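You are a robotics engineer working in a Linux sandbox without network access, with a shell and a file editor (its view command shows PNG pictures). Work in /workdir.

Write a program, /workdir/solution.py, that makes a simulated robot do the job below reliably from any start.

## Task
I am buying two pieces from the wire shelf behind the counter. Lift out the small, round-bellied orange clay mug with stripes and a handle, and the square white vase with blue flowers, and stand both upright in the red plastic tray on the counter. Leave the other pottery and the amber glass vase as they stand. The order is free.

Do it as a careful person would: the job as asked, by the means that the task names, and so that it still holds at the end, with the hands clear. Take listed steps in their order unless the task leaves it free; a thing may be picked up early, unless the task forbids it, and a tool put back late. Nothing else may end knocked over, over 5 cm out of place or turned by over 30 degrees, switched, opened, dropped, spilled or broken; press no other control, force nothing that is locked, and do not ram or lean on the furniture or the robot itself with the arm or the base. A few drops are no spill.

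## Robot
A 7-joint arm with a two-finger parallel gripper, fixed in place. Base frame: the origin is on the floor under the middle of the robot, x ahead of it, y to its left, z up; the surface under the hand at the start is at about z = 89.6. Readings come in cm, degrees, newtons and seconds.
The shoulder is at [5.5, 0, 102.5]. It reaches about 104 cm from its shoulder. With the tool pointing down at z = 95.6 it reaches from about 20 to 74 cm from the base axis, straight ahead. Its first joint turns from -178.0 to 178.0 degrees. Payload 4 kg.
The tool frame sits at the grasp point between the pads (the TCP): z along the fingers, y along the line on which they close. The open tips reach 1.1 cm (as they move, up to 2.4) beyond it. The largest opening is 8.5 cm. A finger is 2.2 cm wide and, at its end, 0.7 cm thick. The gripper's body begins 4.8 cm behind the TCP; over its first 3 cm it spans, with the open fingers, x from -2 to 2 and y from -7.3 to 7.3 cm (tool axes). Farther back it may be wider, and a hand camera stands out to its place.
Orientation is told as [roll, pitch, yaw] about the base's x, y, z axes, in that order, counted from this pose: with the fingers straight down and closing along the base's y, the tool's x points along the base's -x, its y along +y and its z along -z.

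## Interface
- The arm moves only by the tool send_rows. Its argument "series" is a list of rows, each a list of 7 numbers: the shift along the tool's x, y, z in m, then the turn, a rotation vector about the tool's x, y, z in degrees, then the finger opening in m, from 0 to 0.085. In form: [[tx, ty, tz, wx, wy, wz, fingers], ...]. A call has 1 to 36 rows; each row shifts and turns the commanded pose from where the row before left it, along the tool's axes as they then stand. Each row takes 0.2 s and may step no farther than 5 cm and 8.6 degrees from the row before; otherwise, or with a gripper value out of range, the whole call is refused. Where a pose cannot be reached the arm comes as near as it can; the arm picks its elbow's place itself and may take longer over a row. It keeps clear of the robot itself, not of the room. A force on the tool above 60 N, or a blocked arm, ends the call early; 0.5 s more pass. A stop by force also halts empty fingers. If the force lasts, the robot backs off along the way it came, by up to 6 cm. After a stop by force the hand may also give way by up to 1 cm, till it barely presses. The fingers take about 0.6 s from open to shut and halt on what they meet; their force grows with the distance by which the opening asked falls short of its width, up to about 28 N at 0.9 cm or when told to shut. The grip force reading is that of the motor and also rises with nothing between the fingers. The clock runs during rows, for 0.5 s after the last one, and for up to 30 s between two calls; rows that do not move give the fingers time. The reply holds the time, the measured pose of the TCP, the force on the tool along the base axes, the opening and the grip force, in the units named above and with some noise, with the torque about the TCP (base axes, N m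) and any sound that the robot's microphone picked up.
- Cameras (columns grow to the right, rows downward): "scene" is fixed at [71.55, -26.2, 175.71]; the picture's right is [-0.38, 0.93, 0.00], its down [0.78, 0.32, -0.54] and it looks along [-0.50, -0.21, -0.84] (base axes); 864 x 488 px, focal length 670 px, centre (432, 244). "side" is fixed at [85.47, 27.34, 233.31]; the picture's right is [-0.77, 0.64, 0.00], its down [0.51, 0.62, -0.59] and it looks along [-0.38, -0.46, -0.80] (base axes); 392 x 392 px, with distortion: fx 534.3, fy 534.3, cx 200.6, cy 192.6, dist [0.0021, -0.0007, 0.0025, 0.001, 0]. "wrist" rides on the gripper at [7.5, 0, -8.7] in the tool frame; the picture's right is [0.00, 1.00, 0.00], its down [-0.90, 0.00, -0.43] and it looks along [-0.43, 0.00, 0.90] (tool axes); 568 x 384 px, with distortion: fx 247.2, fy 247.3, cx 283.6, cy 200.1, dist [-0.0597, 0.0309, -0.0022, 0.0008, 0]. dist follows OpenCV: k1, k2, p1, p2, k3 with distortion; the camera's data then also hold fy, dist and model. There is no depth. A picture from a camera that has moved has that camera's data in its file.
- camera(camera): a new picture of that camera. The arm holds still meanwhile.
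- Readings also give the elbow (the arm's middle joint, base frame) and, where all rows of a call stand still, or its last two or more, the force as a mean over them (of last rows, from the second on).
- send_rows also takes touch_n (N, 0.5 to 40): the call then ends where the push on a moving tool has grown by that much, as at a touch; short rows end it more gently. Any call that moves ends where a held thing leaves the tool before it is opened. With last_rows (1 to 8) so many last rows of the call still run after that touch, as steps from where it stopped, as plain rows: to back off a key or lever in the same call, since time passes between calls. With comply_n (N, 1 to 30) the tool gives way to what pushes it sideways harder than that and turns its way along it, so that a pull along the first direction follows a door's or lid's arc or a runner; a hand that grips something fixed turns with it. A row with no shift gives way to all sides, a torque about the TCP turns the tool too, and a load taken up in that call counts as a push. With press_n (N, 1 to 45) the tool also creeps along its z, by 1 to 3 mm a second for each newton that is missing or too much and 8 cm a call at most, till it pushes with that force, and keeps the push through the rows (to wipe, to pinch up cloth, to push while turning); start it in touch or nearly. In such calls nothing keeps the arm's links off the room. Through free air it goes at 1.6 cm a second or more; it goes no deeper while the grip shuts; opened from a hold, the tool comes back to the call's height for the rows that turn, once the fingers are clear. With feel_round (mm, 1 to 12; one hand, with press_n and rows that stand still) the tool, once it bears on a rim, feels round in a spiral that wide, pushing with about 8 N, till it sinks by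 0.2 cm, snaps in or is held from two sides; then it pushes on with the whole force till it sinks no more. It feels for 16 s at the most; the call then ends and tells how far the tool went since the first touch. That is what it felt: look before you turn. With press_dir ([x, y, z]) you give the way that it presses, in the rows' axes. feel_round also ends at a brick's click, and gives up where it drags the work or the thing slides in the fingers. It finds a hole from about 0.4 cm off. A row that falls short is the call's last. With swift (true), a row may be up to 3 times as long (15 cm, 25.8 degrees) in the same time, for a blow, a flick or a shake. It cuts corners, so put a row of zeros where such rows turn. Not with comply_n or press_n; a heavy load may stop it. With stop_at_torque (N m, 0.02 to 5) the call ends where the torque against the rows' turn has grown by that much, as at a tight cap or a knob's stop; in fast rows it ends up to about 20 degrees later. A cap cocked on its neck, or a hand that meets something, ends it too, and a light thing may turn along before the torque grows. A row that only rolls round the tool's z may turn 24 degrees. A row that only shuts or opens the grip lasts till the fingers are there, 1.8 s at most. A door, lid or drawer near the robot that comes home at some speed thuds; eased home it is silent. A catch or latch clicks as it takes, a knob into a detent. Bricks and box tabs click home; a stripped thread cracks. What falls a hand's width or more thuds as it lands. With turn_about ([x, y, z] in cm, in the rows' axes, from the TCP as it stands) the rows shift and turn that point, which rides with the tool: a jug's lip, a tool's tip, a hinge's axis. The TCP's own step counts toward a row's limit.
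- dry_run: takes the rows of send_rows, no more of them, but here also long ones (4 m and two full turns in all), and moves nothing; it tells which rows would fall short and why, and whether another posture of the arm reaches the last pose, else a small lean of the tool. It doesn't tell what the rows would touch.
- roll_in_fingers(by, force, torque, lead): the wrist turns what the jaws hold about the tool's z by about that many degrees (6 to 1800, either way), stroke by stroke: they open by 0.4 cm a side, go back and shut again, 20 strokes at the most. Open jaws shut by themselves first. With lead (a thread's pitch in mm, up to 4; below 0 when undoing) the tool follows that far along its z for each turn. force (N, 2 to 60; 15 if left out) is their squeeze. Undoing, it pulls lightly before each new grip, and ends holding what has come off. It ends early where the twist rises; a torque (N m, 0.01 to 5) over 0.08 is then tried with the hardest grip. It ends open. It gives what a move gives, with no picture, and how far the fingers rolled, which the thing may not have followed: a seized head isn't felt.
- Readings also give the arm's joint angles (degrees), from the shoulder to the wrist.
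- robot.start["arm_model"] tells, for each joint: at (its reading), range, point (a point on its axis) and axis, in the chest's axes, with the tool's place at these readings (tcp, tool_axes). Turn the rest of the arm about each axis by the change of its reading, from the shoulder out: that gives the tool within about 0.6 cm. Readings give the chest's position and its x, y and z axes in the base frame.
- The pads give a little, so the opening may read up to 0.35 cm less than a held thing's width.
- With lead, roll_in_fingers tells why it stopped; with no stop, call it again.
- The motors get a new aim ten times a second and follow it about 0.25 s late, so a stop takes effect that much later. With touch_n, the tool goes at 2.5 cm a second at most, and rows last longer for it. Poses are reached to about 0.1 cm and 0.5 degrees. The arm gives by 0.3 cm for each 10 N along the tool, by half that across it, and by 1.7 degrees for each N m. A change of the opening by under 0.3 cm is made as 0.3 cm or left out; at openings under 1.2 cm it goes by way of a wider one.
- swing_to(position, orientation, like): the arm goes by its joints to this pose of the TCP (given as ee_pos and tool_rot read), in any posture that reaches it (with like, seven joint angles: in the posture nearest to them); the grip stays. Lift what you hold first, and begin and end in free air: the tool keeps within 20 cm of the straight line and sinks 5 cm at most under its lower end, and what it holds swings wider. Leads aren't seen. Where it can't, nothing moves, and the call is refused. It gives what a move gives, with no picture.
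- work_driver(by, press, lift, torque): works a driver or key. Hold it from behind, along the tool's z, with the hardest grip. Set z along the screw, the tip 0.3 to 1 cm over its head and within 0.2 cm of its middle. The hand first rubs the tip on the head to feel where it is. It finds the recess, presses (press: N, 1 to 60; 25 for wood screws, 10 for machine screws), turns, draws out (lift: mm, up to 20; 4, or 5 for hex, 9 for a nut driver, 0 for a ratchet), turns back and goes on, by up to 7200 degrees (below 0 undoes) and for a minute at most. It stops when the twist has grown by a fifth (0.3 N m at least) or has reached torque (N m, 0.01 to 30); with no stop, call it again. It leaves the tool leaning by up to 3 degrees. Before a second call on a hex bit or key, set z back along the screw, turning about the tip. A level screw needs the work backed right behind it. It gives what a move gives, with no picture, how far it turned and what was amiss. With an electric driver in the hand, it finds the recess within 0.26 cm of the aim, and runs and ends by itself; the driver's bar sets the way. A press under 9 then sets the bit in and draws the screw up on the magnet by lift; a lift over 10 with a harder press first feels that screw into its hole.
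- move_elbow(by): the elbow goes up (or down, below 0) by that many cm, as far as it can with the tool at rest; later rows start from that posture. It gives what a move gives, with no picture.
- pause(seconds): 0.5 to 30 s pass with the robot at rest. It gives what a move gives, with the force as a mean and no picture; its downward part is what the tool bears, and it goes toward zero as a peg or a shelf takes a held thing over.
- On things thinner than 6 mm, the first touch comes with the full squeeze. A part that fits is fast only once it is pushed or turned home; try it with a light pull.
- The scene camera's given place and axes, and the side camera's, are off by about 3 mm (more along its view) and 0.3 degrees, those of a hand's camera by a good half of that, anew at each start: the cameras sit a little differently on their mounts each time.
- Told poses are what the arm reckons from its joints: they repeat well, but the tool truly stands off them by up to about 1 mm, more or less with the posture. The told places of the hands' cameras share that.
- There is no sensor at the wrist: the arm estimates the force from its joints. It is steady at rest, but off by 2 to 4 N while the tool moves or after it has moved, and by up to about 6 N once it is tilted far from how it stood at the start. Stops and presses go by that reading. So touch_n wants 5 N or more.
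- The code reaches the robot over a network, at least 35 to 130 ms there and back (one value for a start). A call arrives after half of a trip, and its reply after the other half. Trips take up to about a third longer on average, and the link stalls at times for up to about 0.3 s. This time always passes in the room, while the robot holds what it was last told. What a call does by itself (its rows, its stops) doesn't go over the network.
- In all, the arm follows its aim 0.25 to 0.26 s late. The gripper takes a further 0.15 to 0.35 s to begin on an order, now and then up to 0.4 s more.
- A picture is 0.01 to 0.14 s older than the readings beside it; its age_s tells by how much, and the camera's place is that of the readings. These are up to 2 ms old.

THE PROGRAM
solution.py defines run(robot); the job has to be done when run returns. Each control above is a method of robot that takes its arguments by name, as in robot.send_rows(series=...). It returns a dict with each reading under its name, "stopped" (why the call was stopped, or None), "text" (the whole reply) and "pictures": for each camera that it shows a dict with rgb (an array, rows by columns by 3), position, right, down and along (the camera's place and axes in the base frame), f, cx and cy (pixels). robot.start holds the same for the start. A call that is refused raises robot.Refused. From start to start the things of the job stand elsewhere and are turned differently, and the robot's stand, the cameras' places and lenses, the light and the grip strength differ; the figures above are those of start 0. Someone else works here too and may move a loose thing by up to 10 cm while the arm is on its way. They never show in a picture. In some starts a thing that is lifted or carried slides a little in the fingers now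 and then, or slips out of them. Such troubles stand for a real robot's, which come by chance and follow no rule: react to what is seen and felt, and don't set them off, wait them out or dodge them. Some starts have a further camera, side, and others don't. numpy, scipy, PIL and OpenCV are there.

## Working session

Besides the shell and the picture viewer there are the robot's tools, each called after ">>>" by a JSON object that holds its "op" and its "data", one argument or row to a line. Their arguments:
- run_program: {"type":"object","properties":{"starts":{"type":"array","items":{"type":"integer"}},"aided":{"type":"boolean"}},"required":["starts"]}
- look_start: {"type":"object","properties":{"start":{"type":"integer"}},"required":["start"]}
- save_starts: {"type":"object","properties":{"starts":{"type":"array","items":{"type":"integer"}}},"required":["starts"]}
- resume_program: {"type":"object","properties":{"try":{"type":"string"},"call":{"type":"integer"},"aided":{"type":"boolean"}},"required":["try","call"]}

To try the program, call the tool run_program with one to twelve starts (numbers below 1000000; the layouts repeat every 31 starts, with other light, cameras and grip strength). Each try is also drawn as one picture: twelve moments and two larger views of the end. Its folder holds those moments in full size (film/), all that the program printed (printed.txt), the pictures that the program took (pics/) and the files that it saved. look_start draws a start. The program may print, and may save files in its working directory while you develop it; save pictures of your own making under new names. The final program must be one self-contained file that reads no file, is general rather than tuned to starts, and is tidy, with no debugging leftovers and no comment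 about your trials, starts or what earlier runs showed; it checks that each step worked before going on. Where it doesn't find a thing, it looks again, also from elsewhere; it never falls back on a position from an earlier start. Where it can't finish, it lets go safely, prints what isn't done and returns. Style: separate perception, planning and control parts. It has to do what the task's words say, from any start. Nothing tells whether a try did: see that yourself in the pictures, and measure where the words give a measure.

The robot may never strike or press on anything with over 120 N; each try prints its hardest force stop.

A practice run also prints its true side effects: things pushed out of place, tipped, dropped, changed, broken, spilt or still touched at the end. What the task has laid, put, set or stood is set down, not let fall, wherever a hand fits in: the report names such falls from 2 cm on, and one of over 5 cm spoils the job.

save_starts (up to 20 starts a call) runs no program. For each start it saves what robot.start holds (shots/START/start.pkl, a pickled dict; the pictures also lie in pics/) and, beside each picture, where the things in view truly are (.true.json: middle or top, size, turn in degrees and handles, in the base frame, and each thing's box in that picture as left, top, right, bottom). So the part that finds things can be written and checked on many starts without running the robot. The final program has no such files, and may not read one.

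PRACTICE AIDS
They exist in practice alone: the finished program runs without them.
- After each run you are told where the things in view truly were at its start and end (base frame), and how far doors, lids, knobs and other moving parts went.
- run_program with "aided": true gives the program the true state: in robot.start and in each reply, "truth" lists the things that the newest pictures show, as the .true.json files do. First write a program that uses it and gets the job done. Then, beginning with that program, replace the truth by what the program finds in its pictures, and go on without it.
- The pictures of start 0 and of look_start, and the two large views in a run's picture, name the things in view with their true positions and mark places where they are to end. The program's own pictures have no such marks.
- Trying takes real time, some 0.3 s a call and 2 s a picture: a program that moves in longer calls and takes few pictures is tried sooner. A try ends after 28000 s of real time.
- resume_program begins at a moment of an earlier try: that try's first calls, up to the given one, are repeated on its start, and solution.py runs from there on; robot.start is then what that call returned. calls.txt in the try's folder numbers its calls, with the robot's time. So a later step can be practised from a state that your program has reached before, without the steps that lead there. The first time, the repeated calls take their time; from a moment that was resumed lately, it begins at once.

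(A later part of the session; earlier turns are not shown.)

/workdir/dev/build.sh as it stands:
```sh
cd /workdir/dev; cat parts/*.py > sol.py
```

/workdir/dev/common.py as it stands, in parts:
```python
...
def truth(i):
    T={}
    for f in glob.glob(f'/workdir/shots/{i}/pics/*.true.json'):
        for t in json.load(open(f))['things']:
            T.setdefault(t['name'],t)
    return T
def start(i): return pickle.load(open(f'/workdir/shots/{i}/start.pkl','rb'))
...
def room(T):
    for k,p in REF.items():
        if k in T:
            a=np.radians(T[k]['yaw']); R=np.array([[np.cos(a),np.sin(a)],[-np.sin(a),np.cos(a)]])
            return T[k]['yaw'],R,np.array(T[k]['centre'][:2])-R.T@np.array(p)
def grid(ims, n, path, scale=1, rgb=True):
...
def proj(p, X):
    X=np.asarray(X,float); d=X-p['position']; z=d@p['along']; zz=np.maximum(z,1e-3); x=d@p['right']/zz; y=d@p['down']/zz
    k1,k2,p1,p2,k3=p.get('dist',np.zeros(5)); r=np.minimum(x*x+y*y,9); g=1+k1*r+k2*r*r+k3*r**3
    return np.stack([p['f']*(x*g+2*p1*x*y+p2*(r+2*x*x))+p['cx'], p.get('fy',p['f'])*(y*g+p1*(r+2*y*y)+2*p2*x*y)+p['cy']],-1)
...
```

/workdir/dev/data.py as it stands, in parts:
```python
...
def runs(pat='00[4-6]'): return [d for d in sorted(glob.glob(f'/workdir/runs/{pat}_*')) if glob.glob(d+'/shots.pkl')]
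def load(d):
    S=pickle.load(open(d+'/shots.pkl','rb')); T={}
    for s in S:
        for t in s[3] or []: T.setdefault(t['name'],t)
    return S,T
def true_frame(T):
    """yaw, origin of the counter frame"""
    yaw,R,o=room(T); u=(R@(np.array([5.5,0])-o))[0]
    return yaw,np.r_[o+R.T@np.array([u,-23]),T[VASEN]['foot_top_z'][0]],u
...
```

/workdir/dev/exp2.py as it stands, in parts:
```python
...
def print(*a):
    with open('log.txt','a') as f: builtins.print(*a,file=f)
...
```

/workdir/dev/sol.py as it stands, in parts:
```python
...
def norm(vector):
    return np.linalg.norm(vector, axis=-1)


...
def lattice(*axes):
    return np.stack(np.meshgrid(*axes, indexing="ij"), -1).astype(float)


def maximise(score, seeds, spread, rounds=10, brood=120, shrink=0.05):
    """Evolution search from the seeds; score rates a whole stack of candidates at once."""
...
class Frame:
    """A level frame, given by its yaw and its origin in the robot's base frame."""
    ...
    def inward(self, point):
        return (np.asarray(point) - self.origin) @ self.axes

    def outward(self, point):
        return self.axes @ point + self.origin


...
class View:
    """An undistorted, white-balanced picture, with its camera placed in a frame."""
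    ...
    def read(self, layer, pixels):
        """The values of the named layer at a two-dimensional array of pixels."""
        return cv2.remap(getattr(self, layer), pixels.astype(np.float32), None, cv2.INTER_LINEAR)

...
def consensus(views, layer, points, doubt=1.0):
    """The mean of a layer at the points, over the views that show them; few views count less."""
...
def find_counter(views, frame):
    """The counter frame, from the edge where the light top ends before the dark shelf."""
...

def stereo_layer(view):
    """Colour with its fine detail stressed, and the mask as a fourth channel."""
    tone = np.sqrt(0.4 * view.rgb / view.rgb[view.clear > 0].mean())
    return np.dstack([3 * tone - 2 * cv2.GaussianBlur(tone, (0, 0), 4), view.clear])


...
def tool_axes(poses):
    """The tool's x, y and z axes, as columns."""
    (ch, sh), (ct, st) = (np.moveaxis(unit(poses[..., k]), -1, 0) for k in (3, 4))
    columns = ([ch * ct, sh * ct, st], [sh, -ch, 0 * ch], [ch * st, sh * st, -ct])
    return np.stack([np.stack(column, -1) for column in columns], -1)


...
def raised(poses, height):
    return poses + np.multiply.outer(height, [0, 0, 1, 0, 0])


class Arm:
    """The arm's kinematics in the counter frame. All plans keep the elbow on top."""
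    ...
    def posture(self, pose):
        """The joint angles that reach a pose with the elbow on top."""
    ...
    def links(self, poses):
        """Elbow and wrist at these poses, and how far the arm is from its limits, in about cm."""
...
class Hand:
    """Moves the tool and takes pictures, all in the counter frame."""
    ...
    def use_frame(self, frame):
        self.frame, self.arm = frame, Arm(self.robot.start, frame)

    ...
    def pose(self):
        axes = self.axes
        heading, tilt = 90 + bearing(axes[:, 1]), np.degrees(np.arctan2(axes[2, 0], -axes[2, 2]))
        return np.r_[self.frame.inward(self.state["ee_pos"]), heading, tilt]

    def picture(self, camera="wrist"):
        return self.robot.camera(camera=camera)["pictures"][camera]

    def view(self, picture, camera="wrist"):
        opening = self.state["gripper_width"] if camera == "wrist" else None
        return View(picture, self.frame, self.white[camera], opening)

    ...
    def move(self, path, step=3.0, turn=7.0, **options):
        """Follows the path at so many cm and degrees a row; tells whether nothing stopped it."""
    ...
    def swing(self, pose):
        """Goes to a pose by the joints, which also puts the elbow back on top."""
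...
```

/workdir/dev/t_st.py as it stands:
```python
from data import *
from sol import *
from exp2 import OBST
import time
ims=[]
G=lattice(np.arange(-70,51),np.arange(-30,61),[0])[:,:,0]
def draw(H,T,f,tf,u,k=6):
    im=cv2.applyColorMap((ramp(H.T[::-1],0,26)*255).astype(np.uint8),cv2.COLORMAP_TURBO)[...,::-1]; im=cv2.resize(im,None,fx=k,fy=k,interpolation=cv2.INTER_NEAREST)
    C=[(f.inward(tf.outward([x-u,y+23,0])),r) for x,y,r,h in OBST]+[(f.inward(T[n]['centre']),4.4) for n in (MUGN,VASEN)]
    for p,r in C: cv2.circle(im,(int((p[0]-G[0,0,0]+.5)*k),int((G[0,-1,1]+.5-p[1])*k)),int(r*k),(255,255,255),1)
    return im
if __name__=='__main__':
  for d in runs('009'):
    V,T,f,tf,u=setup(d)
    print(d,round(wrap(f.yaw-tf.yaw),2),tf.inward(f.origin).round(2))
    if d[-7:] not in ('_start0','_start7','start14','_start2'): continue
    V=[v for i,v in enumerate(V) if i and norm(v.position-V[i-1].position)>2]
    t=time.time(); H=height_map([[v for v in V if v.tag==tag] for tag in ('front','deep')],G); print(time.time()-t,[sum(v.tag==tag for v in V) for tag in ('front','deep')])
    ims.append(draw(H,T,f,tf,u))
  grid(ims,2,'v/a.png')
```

```bash
cd /workdir; for s in 2 3 7 8 14 15; do echo == $s; grep -v ' pic ' runs/010_start$s/log.txt | grep -E '^[0-9]' | sed -E 's/F \[[^]]*\] w [0-9.]+ [-0-9.]+//; s/ mug\[.*//; s/vase\[.*//' | tail -4; done; python - <<'E'
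import sys; sys.path.insert(0,'dev')
from common import *
ims=[]
for i in range(20):
    s=start(i); print(i,{c:p['position'].round(0).tolist() for c,p in s['pictures'].items() if c!='wrist'},end='; ')
for i in (2,3,14,15): ims.append(cv2.imread(sorted(glob.glob(f'runs/010_start{i}/film/*'))[-1])[...,::-1])
print(sorted(glob.glob(f'runs/010_start2/film/*')))
E
```

```text
== 2
1 move t 1.6 [-19.1,-12.3,30.0,220.4,0.0]  q [84,8,3,71,0,102,99]  
2 swing t 6.0 [16.0,-11.0,30.0,81.9,20.0]  q [16,-7,0,89,-9,80,26]  
4 swing t 8.3 [-0.1,-11.0,30.0,89.9,19.7]  q [48,-13,-2,93,0,80,0]  
6 swing REFUSED it found no way there; nothing moved
== 3
4 swing t 8.4 [0.0,-11.0,30.1,89.9,19.9]  q [39,-9,-1,90,0,79,0]  
6 swing t 10.7 [-16.1,-11.0,30.0,98.1,20.1]  q [64,-3,-6,85,8,79,-23]  
8 swing t 12.6 [-32.0,-11.0,30.0,105.9,20.0]  q [85,11,-5,70,12,82,-34]  
10 swing REFUSED it found no way there; nothing moved
== 7
2 swing t 8.8 [16.0,-11.0,30.0,81.8,20.0]  q [9,-4,-1,86,-8,79,22]  
4 swing t 10.9 [-0.0,-11.0,30.0,90.1,19.9]  q [39,-9,-1,91,0,79,0]  
6 swing t 12.9 [-16.1,-11.0,30.0,97.8,19.9]  q [66,-3,-5,85,8,80,-23]  
8 swing REFUSED it found no way there; nothing moved
== 8
1 move t 1.8 [-12.9,-12.1,30.0,220.2,0.1]  q [72,2,-2,77,0,101,106]  
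2 swing t 6.5 [16.0,-11.1,30.0,81.9,20.0]  q [17,-9,2,90,-8,80,27]  
4 swing t 8.8 [-0.1,-11.0,30.0,89.9,19.9]  q [48,-15,-2,94,0,80,0]  
6 swing REFUSED it found no way there; nothing moved
== 14
2 swing t 6.0 [16.0,-11.0,30.0,81.8,20.1]  q [25,-5,4,87,-7,79,23]  
4 swing t 8.1 [-0.0,-11.0,30.0,90.1,20.0]  q [49,-10,-2,92,0,79,0]  
6 swing t 10.3 [-16.0,-11.0,30.0,97.7,20.2]  q [80,-4,-3,87,8,79,-24]  
8 swing REFUSED it found no way there; nothing moved
== 15
1 move t 3.7 [-14.6,-12.1,30.0,221.6,0.2]  q [46,6,-32,73,3,101,102]  
2 swing t 8.2 [16.0,-11.0,30.0,82.0,20.2]  q [12,-8,-2,89,-9,80,26]  
4 swing t 10.6 [-0.0,-11.0,30.0,89.8,19.9]  q [47,-13,-1,94,0,80,0]  
6 swing REFUSED it found no way there; nothing moved
0 {'scene': [72.0, -26.0, 176.0], 'side': [85.0, 27.0, 233.0]}; 1 {'scene': [59.0, -29.0, 160.0], 'side': [10.0, 5.0, 190.0]}; 2 {'scene': [84.0, -31.0, 150.0], 'side': [21.0, -111.0, 186.0]}; 3 {'scene': [57.0, -23.0, 166.0], 'side': [31.0, 28.0, 187.0]}; 4 {'scene': [58.0, -34.0, 164.0], 'side': [12.0, 27.0, 187.0]}; 5 {'scene': [42.0, -42.0, 165.0], 'side': [9.0, 18.0, 190.0]}; 6 {'scene': [-33.0, 62.0, 150.0], 'side': [19.0, 0.0, 188.0]}; 7 {'scene': [-75.0, 58.0, 173.0], 'side': [-1.0, 31.0, 192.0]}; 8 {'scene': [82.0, -30.0, 152.0], 'side': [26.0, -8.0, 187.0]}; 9 {'scene': [48.0, -34.0, 161.0], 'side': [59.0, -93.0, 206.0]}; 10 {'scene': [55.0, -5.0, 173.0], 'side': [-37.0, 27.0, 173.0]}; 11 {'scene': [87.0, -57.0, 186.0], 'side': [28.0, 27.0, 193.0]}; 12 {'scene': [-22.0, 52.0, 172.0], 'side': [52.0, -54.0, 178.0]}; 13 {'scene': [-27.0, 29.0, 170.0], 'side': [-77.0, 25.0, 226.0]}; 14 {'scene': [61.0, -22.0, 151.0], 'side': [12.0, 23.0, 191.0]}; 15 {'scene': [46.0, -36.0, 149.0], 'side': [-70.0, 91.0, 165.0]}; 16 {'scene': [-27.0, 35.0, 168.0], 'side':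 [-110.0, 32.0, 183.0]}; 17 {'scene': [56.0, -40.0, 161.0], 'side': [29.0, 7.0, 186.0]}; 18 {'scene': [64.0, -22.0, 168.0], 'side': [11.0, 16.0, 193.0]}; 19 {'scene': [-1.0, -80.0, 179.0], 'side': [28.0, 3.0, 189.0]}; ['runs/010_start2/film/00_0s.png', 'runs/010_start2/film/01_0s.png', 'runs/010_start2/film/02_0s.png', 'runs/010_start2/film/03_6s.png', 'runs/010_start2/film/04_6s.png', 'runs/010_start2/film/05_6s.png', 'runs/010_start2/film/06_6s.png', 'runs/010_start2/film/07_6s.png', 'runs/010_start2/film/08_6s.png', 'runs/010_start2/film/09_9s.png', 'runs/010_start2/film/10_9s.png', 'runs/010_start2/film/11_9s.png']
```

View /workdir/runs/010_start14/film.png

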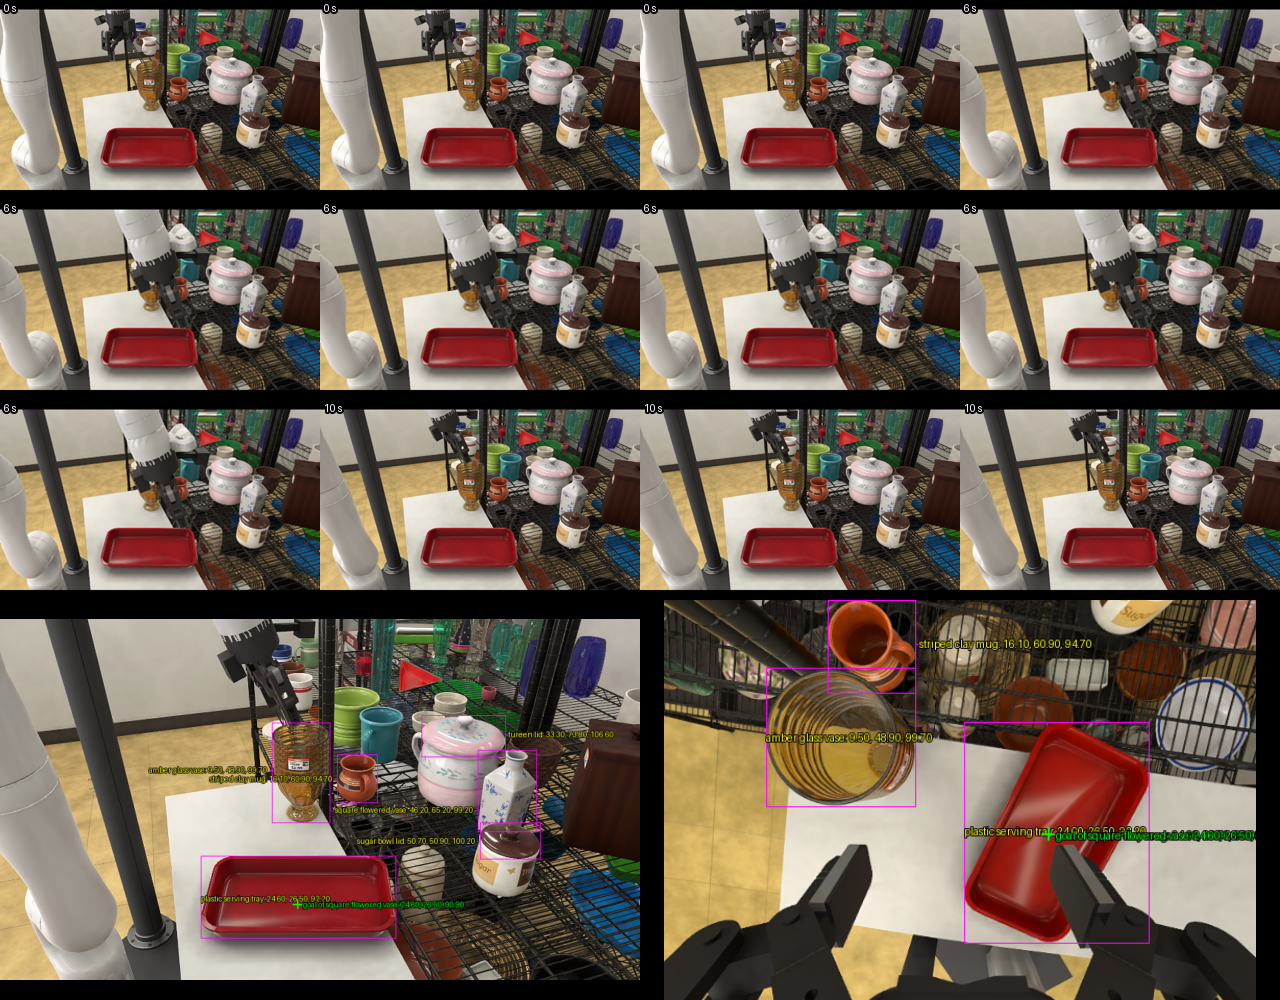

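```bash
cd /workdir/dev; python - <<'E'
from data import *
from sol import *
f=Frame()
V=[View(start(i)['pictures'][c],f) for i in range(20) for c in ('scene','side') if c in start(i)['pictures']]
G=lattice(np.arange(-30,30,.5),np.arange(-5,45,.5),np.arange(80,175,1.))
D=consensus(V,'dark',G,2)
for z0,z1 in ((82,100),(100,120),(120,135)):
    M=D[:,:,z0-80:z1-80].mean(-1); m=M>.85*M.max(); print(z0,z1,G[:,:,0,:2][m].mean(0).round(1),np.sqrt(m.sum()*.25/np.pi).round(1))
ims=[]
for i,c in ((15,'side'),(16,'side'),(7,'scene'),(13,'side'),(2,'side'),(9,'side')):
    p=start(i)['pictures'][c]; im=p['rgb'].copy()
    for z in range(80,171,10):
        u,v=proj(p,[-5,22,z]); cv2.circle(im,(int(u),int(v)),2,(255,0,0),-1); cv2.putText(im,str(z),(int(u)+5,int(v)),0,.35,(255,0,0))
    ims.append(im if c=='side' else im[:,300:788])
grid(ims,3,'v/a.png',1.2)
E
```

```text
82 100 [-4.7 17.2] 2.0
100 120 [-4.7 17.4] 1.9
120 135 [ 8.3 30.1] 2.0
```

View /workdir/dev/v/a.png

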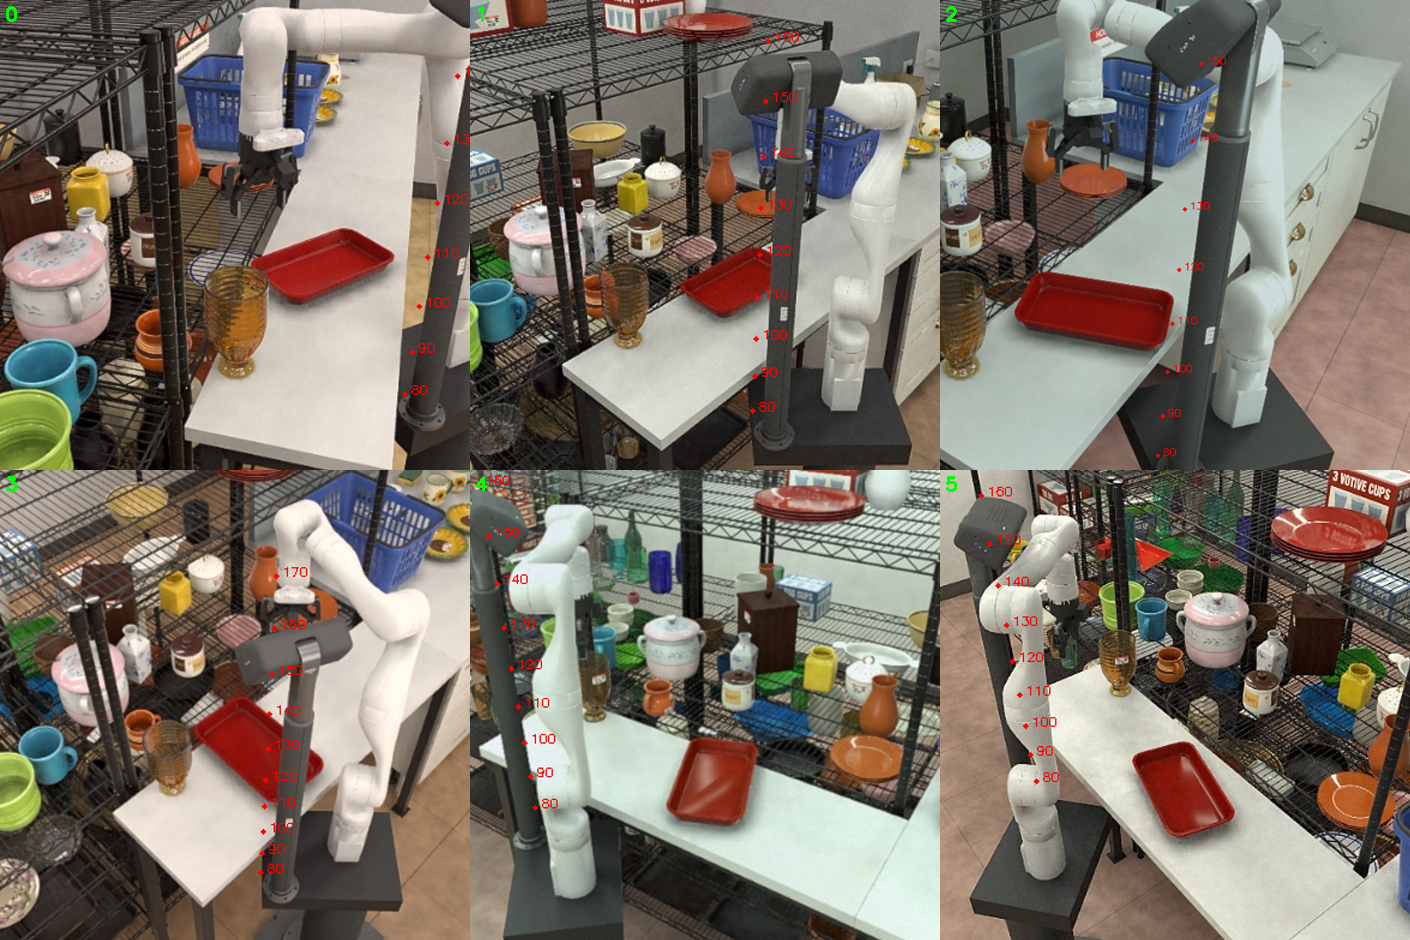

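```bash
cd /workdir/dev; python - <<'E'
from data import *
from sol import *
ims=[]
A,B,r=np.array([-1.5,10.7,150.]),np.array([-1.5,23.7,150.]),4.5
for i,c in ((16,'side'),(7,'scene'),(13,'side'),(2,'side'),(9,'side'),(13,'scene')):
    p=start(i)['pictures'][c]; im=np.pad(p['rgb'],((300,300),(300,300),(0,0)))
    for X in (A,B):
        u,v=proj(p,X)+300; k=p['f']/((X-p['position'])@p['along']); cv2.circle(im,(int(u),int(v)),int(r*k),(255,0,0),1)
    u,v=(proj(p,(A+B)/2)+300).astype(int); w=int(16*k); ims.append(cv2.resize(im[v-w:v+w,u-w:u+w],(260,260)))
grid(ims,6,'v/a.png')
def seg(P,A,B):
    t=np.clip((P-A)@(B-A)/((B-A)@(B-A)),0,1); return norm(P-A-t[...,None]*(B-A))
for i,poses in {3:[(-32,1),(-40,0)],2:[(-16,0)],7:[(-16,1),(-32,0)],8:[(-16,0)],14:[(-16,1),(-32,0)],15:[(-16,0)],13:[(-16,0)],5:[(-16,1),(-32,0)]}.items():
    yaw,o,u=true_frame(truth(i)); f=Frame(yaw,o); arm=Arm(start(i),f)
    for x,ok in poses:
        p=np.array([x,-11.5,30,90-.5*x,20.]) if x>-40 else np.array([x,-6.5,28,106,48.])
        e,w,s=arm.links(p); P=np.array([f.outward(q) for q in np.linspace(e,w,20)])
        print(i,x,'ok' if ok else 'refused',arm.posture(p)[0].round(),'axis to head',seg(P,A,B).min().round(1),'to pole',norm(P[:,:2]-[-4.7,17.2]).min().round(1))
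E
```

```text
3 -32 ok 88.0 axis to head 8.8 to pole 11.2
3 -40 refused 101.0 axis to head 8.6 to pole 7.3
2 -16 refused 84.0 axis to head 9.1 to pole 12.5
7 -16 ok 71.0 axis to head 11.3 to pole 15.6
7 -32 refused 90.0 axis to head 8.2 to pole 10.6
8 -16 refused 85.0 axis to head 9.2 to pole 12.2
14 -16 ok 83.0 axis to head 9.3 to pole 12.6
14 -32 refused 102.0 axis to head 3.6 to pole 6.9
15 -16 refused 82.0 axis to head 9.6 to pole 12.9
13 -16 refused 83.0 axis to head 9.3 to pole 12.8
5 -16 ok 77.0 axis to head 10.2 to pole 14.2
5 -32 refused 96.0 axis to head 5.4 to pole 8.8
```

View /workdir/dev/v/a.png

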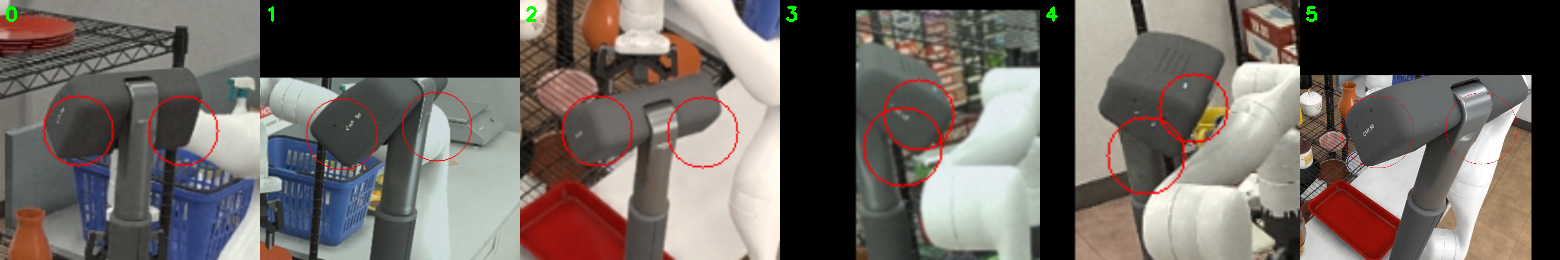

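```bash
cd /workdir/dev; cat > parts/45_space.py <<'E'
# ======================================================================================
# Planning: free space and routes
# ======================================================================================

HEADROOM = 54.0
SHELF_SETBACK = 3.5
LINK_RADIUS = 5.2
MAST = [((-4.7, 17.2, 75), (-4.7, 17.2, 150), 2.8), ((-3, 11, 151), (0, 23, 150), 4.5)]
EFFORT = np.array([1, 1, 1, 0.2, 0.3])


def box_distance(sideways, upwards):
    outside = np.hypot(np.maximum(sideways, 0), np.maximum(upwards, 0))
    return outside + np.minimum(np.maximum(sideways, upwards), 0)


class Space:
    """Distances to the things around, to the deck above and to the robot's own camera mast."""

    LEVELS = np.arange(62, dtype=np.float32)

    def __init__(self, frame, field=None):
        self.frame = frame
        self.field = np.full((*GROUND.shape[:2], len(self.LEVELS)), 30.0) if field is None else field

    def with_heights(self, heights):
        filled = self.LEVELS < heights[..., None]
        if not filled.any():
            return self
        distance = np.where(filled, 0.5 - ndimage.distance_transform_edt(filled),
                            ndimage.distance_transform_edt(~filled) - 0.5)
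        return Space(self.frame, np.minimum(self.field, distance))

    def with_columns(self, columns):
        field = self.field
        for x, y, radius, top in columns:
            sideways = norm(GROUND[..., None, :2] - [x, y]) - radius
            field = np.minimum(field, box_distance(sideways, self.LEVELS - top))
        return Space(self.frame, field)

    def distance(self, points):
        cells = np.moveaxis(points - GROUND[0, 0], -1, 0)
        least = np.minimum(ndimage.map_coordinates(self.field, cells, order=1, mode="nearest"),
                           box_distance(SHELF_SETBACK - points[..., 1], HEADROOM - points[..., 2]))
        for foot, tip, radius in MAST:
            offset, rod = points - self.frame.inward(foot), np.subtract(tip, foot) @ self.frame.axes
            along = np.clip(offset @ rod / (rod @ rod), 0, 1)[..., None]
            least = np.minimum(least, norm(offset - along * rod) - radius)
        return least


def hand_spheres(opening):
    """Spheres (x, y, z, radius) in the tool frame that cover gripper, camera and wrist."""
    half, tip = opening / 2, 1.1 + 1.3 * np.sqrt(max(0, 1 - (opening / 8.5) ** 2))
    spheres = [(0, 0, -6.8, 2.2), (0, 0, -9.5, 4), (0, 0, -13, 4.2), (0, 0, -17, 4.3),
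               (0, 0, -21, 4.3), (0, 0, -26, 5), (0, 0, -31, 5.5), (-3.6, 0, -10.8, 2.6),
               (8, 0, -10, 2.2)]
    for side in (-1, 1):
        spheres += [(0, side * (half + 0.1), tip - 0.9, 1.1), (0, side * (half + 0.3), tip - 2.8, 1.3),
                    (0, side * (half + 0.9), tip - 5.2, 2.1), (0, side * (3.3 + 0.45 * half), -6.3, 2.3),
                    (0, side * 5, -8.3, 2.2), (6, side * 2.6, -15, 2.8)]
    return np.array(spheres)


def clearances(arm, space, poses, opening, load=None):
    """For each pose, the room that is left for the joints, the arm, the hand and its load."""
    def centres(spheres):
        return poses[..., None, :3] + spheres[:, :3] @ np.swapaxes(tool_axes(poses), -1, -2)

    elbow, wrist, slack = arm.links(poses)
    links = np.linspace(elbow, wrist, 5, endpoint=False, axis=-2)
    links = np.concatenate([links, np.linspace(elbow, arm.shoulder, 6, axis=-2)[..., 1:4, :]], -2)
    hand = hand_spheres(opening)
    points = centres(hand)
    gaps = [slack, space.distance(links).min(-1) - LINK_RADIUS,
            (np.minimum(space.distance(points), points[..., 2] + 1) - hand[:, 3]).min(-1)]
    if load is not None:
        gaps.append((space.distance(centres(load)) - load[:, 3]).min(-1))
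    return np.stack(gaps, -1)


def risk(gaps):
    return np.exp(np.clip(2.5 - gaps, -20, 10) / 0.9).sum(-1)


def densify(nodes):
    path = [nodes[0]]
    for a, b in zip(nodes[:-1], nodes[1:]):
        path += list(np.linspace(a, b, int(norm((b - a) * EFFORT)) + 2)[1:])
    return np.array(path)


def route(start, goal, room, spread):
    """A short path over two via points that keeps as much room as it can, and its least room."""
    fractions = (np.arange(14)[:, None] + 0.5) / 14

    def merit(vias):
        nodes = np.insert(vias, [0, 2], [start, goal], axis=1)
        legs = np.diff(nodes, axis=1)
        danger = risk(room(nodes[:, :-1, None] + legs[:, :, None] * fractions)).mean(-1)
        return -(norm(legs * EFFORT) * (1 + 2 * danger)).sum(-1)

    vias, _ = maximise(merit, [np.linspace(start, goal, 4)[1:3]], spread, rounds=12, brood=300)
    path = densify([start, *vias, goal])
    return path, room(path).min()


def viewpoints(arm, space, xs, y, z, tilt):
    """Tool poses along the counter, each turned aside as far as the arm needs for room."""
    for x in xs:
        poses = np.array([(x, y, z, 90 - 0.4 * x - np.sign(x) * turn, tilt) for turn in range(0, 36, 5)])
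        roomy = clearances(arm, space, poses, 8.5).min(-1) > 1.5
        if roomy.any():
            yield poses[roomy][0]


E
sed -i 's/^def stereo_layer/GROUND = lattice(np.arange(-70, 61), np.arange(-45, 61), [0])[:, :, 0]\n\n\ndef stereo_layer/' parts/20_map.py
cat > exp3.py <<'E'
def run(robot):
    hand = Hand(robot, Frame(0, [5.5, 0, 89.6]))
    hand.use_frame(find_counter([hand.view(robot.start['pictures'][c], c) for c in ('scene', 'wrist')], hand.frame)[0])
    p = hand.pose; p[1] = min(p[1], -12); p[2] = 28
    hand.move([raised(hand.pose, max(0, 24 - hand.pose[2])), p])
    def sweep(tag, *a):
        robot.tag = tag
        for p in viewpoints(hand.arm, Space(hand.frame), *a):
            try: hand.swing(p); hand.picture()
            except robot.Refused: pass
    sweep('down', (18, 9, 0, -9, -18), -10, 29, 22)
    sweep('front', (-40, -35, -28, -23, -16, -11, -4, 1, 8, 13, 20), -5, 27, 50)
    hand.picture('scene')
    T = {t['name']: t for s in robot.shots for t in s[3]}
    left = hand.frame.inward(T['amber glass vase']['centre'])[0] + 8
    sweep('deep', [x for x in (20, 16, 10, 6, 0, -4, -10, -14, -20, -24, -30, -34) if x > left], 11, 28, 52)
E
sh build.sh; cat sol.py exp3.py harness.py > ../solution.py; python - <<'E'
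from data import *
from sol import *
for i in (0,2,3,7,8,13,14,15,5):
    yaw,o,u=true_frame(truth(i)); f=Frame(yaw,o); arm=Arm(start(i),f)
    print(i,round(u),[[ '%d:%d'%(p[0],p[3]) for p in viewpoints(arm,Space(f),*a) if p[0]<5] for a in (((18, 9, 0, -9, -18), -10, 29, 22),((-40, -35, -28, -23, -16, -11, -4, 1, 8, 13, 20), -5, 27, 50),((-14,-24,-34),11,28,52))])
E
```

```text
0 16 [['0:90', '-9:93', '-18:97'], ['-40:106', '-35:104', '-28:101', '-23:99', '-16:121', '-11:109', '-4:96', '1:89'], ['-14:95', '-24:99', '-34:103']]
2 -5 [['0:90', '-9:93', '-18:122'], ['-40:141', '-35:134', '-28:121', '-23:109', '-16:96', '-11:94', '-4:91', '1:89'], ['-14:95', '-24:99', '-34:113']]
3 -3 [['0:90', '-9:93', '-18:97'], ['-40:121', '-35:109', '-28:101', '-23:99', '-16:96', '-11:94', '-4:91', '1:89'], ['-14:95', '-24:99', '-34:103']]
7 4 [['0:90', '-9:93', '-18:97'], ['-40:126', '-35:114', '-28:101', '-23:99', '-16:96', '-11:94', '-4:91', '1:89'], ['-14:95', '-24:99', '-34:103']]
8 0 [['0:90', '-9:93', '-18:122'], ['-40:141', '-35:134', '-28:121', '-23:109', '-16:101', '-11:94', '-4:91', '1:89'], ['-14:95', '-24:99', '-34:113']]
13 -5 [['0:90', '-9:93', '-18:117'], ['-40:141', '-35:129', '-28:121', '-23:109', '-16:96', '-11:94', '-4:91', '1:89'], ['-14:95', '-24:99', '-34:108']]
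14 -2 [['0:90', '-9:93', '-18:122'], ['-40:141', '-35:134', '-28:121', '-23:109', '-16:96', '-11:94', '-4:91', '1:89'], ['-14:95', '-24:99', '-34:113']]
15 3 [['0:90', '-9:93', '-18:117'], ['-40:141', '-35:129', '-28:121', '-23:109', '-16:96', '-11:94', '-4:91', '1:89'], ['-14:95', '-24:99', '-34:108']]
5 -2 [['0:90', '-9:93', '-18:107'], ['-40:131', '-35:124', '-28:111', '-23:104', '-16:96', '-11:94', '-4:91', '1:89'], ['-14:95', '-24:99', '-34:103']]
```

>>> {"op": "run_program", "data": {
  "starts": [2,3,7,8,13,14,15,36],
  "aided": true
}}

```text
start 2: the program ran to its end; ended at 50 s after 50 calls; force stops 0; side effects: none; picture: runs/011_start2/film.png
truly, at the start (base frame, cm): striped clay mug middle [29.2, 45.7, 95.1], turned -131.0 degrees; red tray top [40.0, 9.7, 91.3], turned 71.0 degrees; square flowered vase middle [56.4, 58.0, 99.3], turned -30.0 degrees; amber glass vase middle [11.5, 46.2, 99.8], turned -41.0 degrees; tureen lid middle [36.0, 70.5, 107.2], turned 4.0 degrees
truly, at the end (base frame, cm): striped clay mug middle [29.2, 45.7, 95.1], turned -131.0 degrees; red tray top [40.0, 9.7, 91.3], turned 71.0 degrees; square flowered vase middle [56.4, 58.0, 99.3], turned -30.0 degrees; tureen lid middle [36.0, 70.5, 107.2], turned 4.0 degrees; amber glass vase middle [11.5, 46.2, 99.8], turned -41.0 degrees; sugar bowl lid middle [52.7, 47.2, 100.4], turned -41.0 degrees; flowered tureen middle [36.0, 70.5, 97.9], turned 4.0 degrees; sugar bowl middle [52.7, 47.2, 95.2], turned -41.0 degrees; large mug middle [13.8, 76.5, 96.6], turned -91.0 degrees; large apple canister lid middle [34.4, 61.3, 78.8], turned -41.0 degrees; wooden caddy lid middle [66.1, 71.4, 114.0], turned -81.0 degrees; small apple canister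 lid middle [27.2, 51.5, 75.2], turned -41.0 degrees

start 3: the program ran to its end; ended at 45 s after 50 calls; force stops 0; side effects: none; picture: runs/011_start3/film.png
truly, at the start (base frame, cm): striped clay mug middle [34.2, 54.0, 94.1], turned -51.0 degrees; red tray top [31.1, 12.1, 90.3], turned 165.0 degrees; square flowered vase middle [44.2, 39.1, 98.1], turned 72.0 degrees; amber glass vase middle [21.4, 47.6, 98.5], turned -51.0 degrees; plastic serving tray middle [31.1, 12.1, 91.5], turned 165.0 degrees
truly, at the end (base frame, cm): striped clay mug middle [34.2, 54.0, 94.1], turned -51.0 degrees; red tray top [31.1, 12.1, 90.3], turned 165.0 degrees; square flowered vase middle [44.2, 39.1, 98.1], turned 72.0 degrees; tureen lid middle [49.8, 67.2, 108.6], turned -6.0 degrees; amber glass vase middle [21.4, 47.6, 98.5], turned -51.0 degrees; sugar bowl lid middle [62.2, 41.3, 99.7], turned -51.0 degrees; flowered tureen middle [49.9, 67.1, 98.0], turned -6.0 degrees; sugar bowl middle [62.2, 41.3, 94.3], turned -51.0 degrees; large mug middle [29.1, 77.0, 95.6], turned -101.0 degrees; wooden caddy lid middle [79.7, 62.6, 112.7], turned -91.0 degrees; large apple canister lid middle [46.7, 58.4, 77.7], turned -51.0 degrees; small apple canister lid middle [37.8, 50.0, 74.7], turned -51.0 degrees

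start 7: the program ran to its end; ended at 48 s after 54 calls; force stops 0; side effects: none; picture: runs/011_start7/film.png
truly, at the start (base frame, cm): striped clay mug middle [30.4, 59.8, 93.9], turned -59.0 degrees; red tray top [22.7, 25.0, 90.0], turned -121.0 degrees; square flowered vase middle [72.4, 48.1, 98.1], turned -54.0 degrees; plastic serving tray middle [22.7, 25.0, 91.4], turned -121.0 degrees; sugar bowl lid middle [56.5, 47.4, 99.2], turned -50.0 degrees; sugar bowl middle [56.5, 47.4, 93.9], turned -50.0 degrees; amber glass vase middle [15.6, 53.0, 98.6], turned -50.0 degrees
truly, at the end (base frame, cm): striped clay mug middle [30.4, 59.8, 93.9], turned -59.0 degrees; red tray top [22.7, 25.0, 90.0], turned -121.0 degrees; square flowered vase middle [72.4, 48.1, 98.1], turned -54.0 degrees; tureen lid middle [43.6, 73.1, 107.6], turned -5.0 degrees; amber glass vase middle [15.6, 53.0, 98.6], turned -50.0 degrees; flowered tureen middle [43.7, 73.0, 97.4], turned -5.0 degrees; sugar bowl lid middle [56.5, 47.4, 99.2], turned -50.0 degrees; sugar bowl middle [56.5, 47.4, 93.9], turned -50.0 degrees; large mug middle [22.7, 82.5, 95.4], turned -100.0 degrees; plastic serving tray middle [22.7, 25.0, 91.4], turned -121.0 degrees; wooden caddy lid middle [73.6, 69.1, 111.4], turned -90.0 degrees; large apple canister lid middle [40.6, 64.3, 76.7], turned -50.0 degrees; small apple canister lid middle [31.9, 55.7, 74.1], turned -50.0 degrees

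start 8: the program ran to its end; ended at 47 s after 50 calls; force stops 0; side effects: none; picture: runs/011_start8/film.png
truly, at the start (base frame, cm): striped clay mug middle [34.4, 42.0, 93.4], turned 54.0 degrees; red tray top [30.9, 8.4, 89.6], turned 57.0 degrees; square flowered vase middle [44.3, 64.3, 97.6], turned -25.0 degrees; amber glass vase middle [7.1, 49.1, 98.0], turned -41.0 degrees; plastic serving tray middle [30.9, 8.4, 91.0], turned 57.0 degrees; sugar bowl lid middle [48.4, 50.0, 99.0], turned -41.0 degrees; sugar bowl middle [48.4, 50.0, 93.6], turned -41.0 degrees; tureen lid middle [31.7, 73.4, 107.9], turned 4.0 degrees
truly, at the end (base frame, cm): striped clay mug middle [34.4, 42.0, 93.4], turned 54.0 degrees; red tray top [30.9, 8.4, 89.6], turned 57.0 degrees; square flowered vase middle [44.3, 64.3, 97.6], turned -25.0 degrees; tureen lid middle [31.7, 73.4, 107.9], turned 4.0 degrees; amber glass vase middle [7.1, 49.1, 98.0], turned -41.0 degrees; flowered tureen middle [31.8, 73.3, 97.3], turned 4.0 degrees; sugar bowl lid middle [48.4, 50.0, 99.0], turned -41.0 degrees; sugar bowl middle [48.4, 50.0, 93.6], turned -41.0 degrees; large mug middle [9.6, 79.4, 94.9], turned -91.0 degrees; large apple canister lid middle [30.1, 64.2, 77.1], turned -41.0 degrees; wooden caddy lid middle [61.9, 74.1, 109.7], turned -81.0 degrees; small apple canister lid middle [22.8, 54.3, 73.7], turned -41.0 degrees

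start 13: the program ran to its end; ended at 53 s after 50 calls; force stops 0; side effects: none; picture: runs/011_start13/film.png
truly, at the start (base frame, cm): striped clay mug middle [26.9, 52.9, 94.7], turned -53.0 degrees; red tray top [22.8, 23.3, 90.9], turned -136.0 degrees; square flowered vase middle [50.7, 58.1, 99.3], turned -28.0 degrees; plastic serving tray middle [22.8, 23.3, 92.3], turned -136.0 degrees; sugar bowl lid middle [54.2, 43.5, 100.0], turned -44.0 degrees; sugar bowl middle [54.2, 43.5, 94.8], turned -44.0 degrees; stacked dinner plate middle [64.7, 25.4, 149.7], turned -44.0 degrees; stacked dinner plate middle [64.7, 25.4, 150.3], turned -44.0 degrees; stacked dinner plate middle [64.7, 25.4, 151.0], turned -44.0 degrees; stacked dinner plate middle [64.7, 25.4, 151.6], turned -44.0 degrees; stacked side plate middle [78.6, 7.4, 92.9], turned -44.0 degrees; stacked side plate middle [78.6, 7.4, 92.3], turned -44.0 degrees; stacked side plate middle [78.6, 7.4, 91.6], turned -44.0 degrees
truly, at the end (base frame, cm): striped clay mug middle [26.9, 52.9, 94.7], turned -53.0 degrees; red tray top [22.8, 23.3, 90.9], turned -136.0 degrees; square flowered vase middle [50.7, 58.1, 99.3], turned -28.0 degrees; tureen lid middle [38.5, 67.6, 108.1], turned 2.0 degrees; amber glass vase middle [12.9, 44.5, 99.8], turned -44.0 degrees; sugar bowl lid middle [54.2, 43.5, 100.0], turned -44.0 degrees; flowered tureen middle [38.6, 67.6, 98.1], turned 1.0 degrees; sugar bowl middle [54.2, 43.5, 94.8], turned -44.0 degrees; plastic serving tray middle [22.8, 23.3, 92.3], turned -136.0 degrees; large mug middle [16.7, 74.7, 96.2], turned -94.0 degrees; large apple canister lid middle [36.5, 58.5, 78.5], turned -44.0 degrees; wooden caddy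 lid middle [68.7, 67.0, 111.8], turned -84.0 degrees; small apple canister lid middle [28.8, 49.0, 75.3], turned -44.0 degrees

start 14: the program ran to its end; ended at 44 s after 50 calls; force stops 0; side effects: none; picture: runs/011_start14/film.png
truly, at the start (base frame, cm): striped clay mug middle [16.1, 60.9, 94.7], turned -38.0 degrees; red tray top [24.6, 26.5, 90.9], turned 33.0 degrees; square flowered vase middle [46.2, 65.2, 99.2], turned -24.0 degrees; amber glass vase middle [9.5, 48.9, 99.7], turned -40.0 degrees; plastic serving tray middle [24.6, 26.5, 92.2], turned 33.0 degrees
truly, at the end (base frame, cm): striped clay mug middle [16.1, 60.9, 94.7], turned -38.0 degrees; red tray top [24.6, 26.5, 90.9], turned 33.0 degrees; square flowered vase middle [46.2, 65.2, 99.2], turned -24.0 degrees; tureen lid middle [33.3, 73.8, 106.6], turned 6.0 degrees; sugar bowl lid middle [50.7, 50.9, 100.2], turned -40.0 degrees; amber glass vase middle [9.5, 48.9, 99.7], turned -40.0 degrees; flowered tureen middle [33.4, 73.8, 97.4], turned 5.0 degrees; sugar bowl middle [50.7, 50.9, 94.9], turned -40.0 degrees; plastic serving tray middle [24.6, 26.5, 92.2], turned 33.0 degrees; large mug middle [11.0, 79.2, 96.2], turned -90.0 degrees; wooden caddy lid middle [63.5, 75.4, 112.1], turned -80.0 degrees; large apple canister lid middle [32.0, 64.6, 78.2], turned -40.0 degrees; small apple canister lid middle [25.0, 54.6, 75.0], turned -40.0 degrees; wooden caddy middle [63.5, 75.4, 100.5], turned -80.0 degrees; woven basket middle [46.0, 88.1, 95.4], turned -40.0 degrees

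start 15: the program ran to its end; ended at 51 s after 54 calls; force stops 0; side effects: none; picture: runs/011_start15/film.png
truly, at the start (base frame, cm): striped clay mug middle [14.1, 61.3, 93.6], turned -133.0 degrees; red tray top [25.4, 20.2, 89.8], turned -83.0 degrees; square flowered vase middle [44.6, 65.0, 97.8], turned -27.0 degrees; amber glass vase middle [7.0, 50.7, 98.3], turned -43.0 degrees; plastic serving tray middle [25.4, 20.2, 91.1], turned -83.0 degrees; sugar bowl lid middle [48.3, 50.6, 98.9], turned -43.0 degrees; sugar bowl middle [48.3, 50.6, 93.7], turned -43.0 degrees; tureen lid middle [32.2, 74.4, 106.5], turned 3.0 degrees; flowered tureen middle [32.3, 74.3, 96.8], turned 2.0 degrees; small apple canister lid middle [22.8, 55.6, 74.9], turned -43.0 degrees
truly, at the end (base frame, cm): striped clay mug middle [14.1, 61.3, 93.6], turned -133.0 degrees; red tray top [25.4, 20.2, 89.8], turned -83.0 degrees; square flowered vase middle [44.6, 65.0, 97.8], turned -27.0 degrees; tureen lid middle [32.2, 74.4, 106.5], turned 3.0 degrees; amber glass vase middle [7.0, 50.7, 98.3], turned -43.0 degrees; flowered tureen middle [32.3, 74.3, 96.8], turned 2.0 degrees; sugar bowl lid middle [48.3, 50.6, 98.9], turned -43.0 degrees; sugar bowl middle [48.3, 50.6, 93.7], turned -43.0 degrees; large mug middle [10.2, 80.9, 95.1], turned -93.0 degrees; large apple canister lid middle [30.4, 65.2, 76.5], turned -43.0 degrees; wooden caddy lid middle [62.4, 74.4, 110.8], turned -83.0 degrees; small apple canister lid middle [22.8, 55.6, 74.9], turned -43.0 degrees

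start 36: the program ran to its end; ended at 53 s after 52 calls; force stops 0; side effects: none; picture: runs/011_start36/film.png
truly, at the start (base frame, cm): striped clay mug middle [31.6, 46.5, 94.8], turned 50.0 degrees; red tray top [36.4, 4.8, 91.0], turned 119.0 degrees; square flowered vase middle [62.2, 50.5, 98.9], turned 25.0 degrees; plastic serving tray middle [36.4, 4.8, 92.3], turned 119.0 degrees
truly, at the end (base frame, cm): striped clay mug middle [31.6, 46.5, 94.8], turned 50.0 degrees; red tray top [36.4, 4.8, 91.0], turned 119.0 degrees; square flowered vase middle [62.2, 50.5, 98.9], turned 25.0 degrees; tureen lid middle [43.0, 66.5, 107.6], turned -4.0 degrees; amber glass vase middle [15.3, 46.0, 99.4], turned -49.0 degrees; flowered tureen middle [43.0, 66.5, 97.9], turned -4.0 degrees; sugar bowl lid middle [56.3, 41.1, 100.5], turned -49.0 degrees; sugar bowl middle [56.3, 41.1, 95.0], turned -49.0 degrees; large mug middle [21.9, 75.6, 96.3], turned -99.0 degrees; large apple canister lid middle [40.1, 57.7, 77.7], turned -49.0 degrees; wooden caddy lid middle [73.0, 63.1, 114.6], turned -89.0 degrees; small apple canister lid middle [31.5, 48.9, 74.5], turned -49.0 degrees; woven basket middle [57.8, 78.5, 95.1], turned -49.0 degrees
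```

```bash
cd /workdir; grep -c REFUSED runs/011*/log.txt | tr '\n' ' '; for s in 2 3 7 8 13 14 15 36; do rm runs/010_start$s/shots.pkl; done; cd dev; python - <<'E'
f='t_st.py'; t=open(f).read()
t=t.replace("runs('009')","runs('01[01]')").replace("G=lattice(np.arange(-70,51),np.arange(-30,61),[0])[:,:,0]","G=GROUND").replace("    ims.append(draw","    np.save(d+'/H.npy',H); ims.append(draw")
open(f,'w').write(t)
E
python t_st.py
```

```text
runs/011_start13/log.txt:0 runs/011_start14/log.txt:0 runs/011_start15/log.txt:0 runs/011_start2/log.txt:0 runs/011_start3/log.txt:0 runs/011_start36/log.txt:0 runs/011_start7/log.txt:0 runs/011_start8/log.txt:0 Traceback (most recent call last):
  File "/workdir/dev/t_st.py", line 14, in <module>
    V,T,f,tf,u=setup(d)
               ~~~~~^^^
  File "/workdir/dev/data.py", line 23, in setup
    V=mk(W,f,white)
  File "/workdir/dev/data.py", line 19, in <lambda>
    mk=lambda L,f,w=255.:[sol.View(s[1],f,w,s[2]['gripper_width']) for s in L]
                          ~~~~~~~~^^^^^^^^^^^^^^^^^^^^^^^^^^^^^^^^
  File "/workdir/dev/sol.py", line 87, in __init__
    self.position = frame.inward(picture["position"])
                    ^^^^^^^^^^^^
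AttributeError: 'NoneType' object has no attribute 'inward'
```

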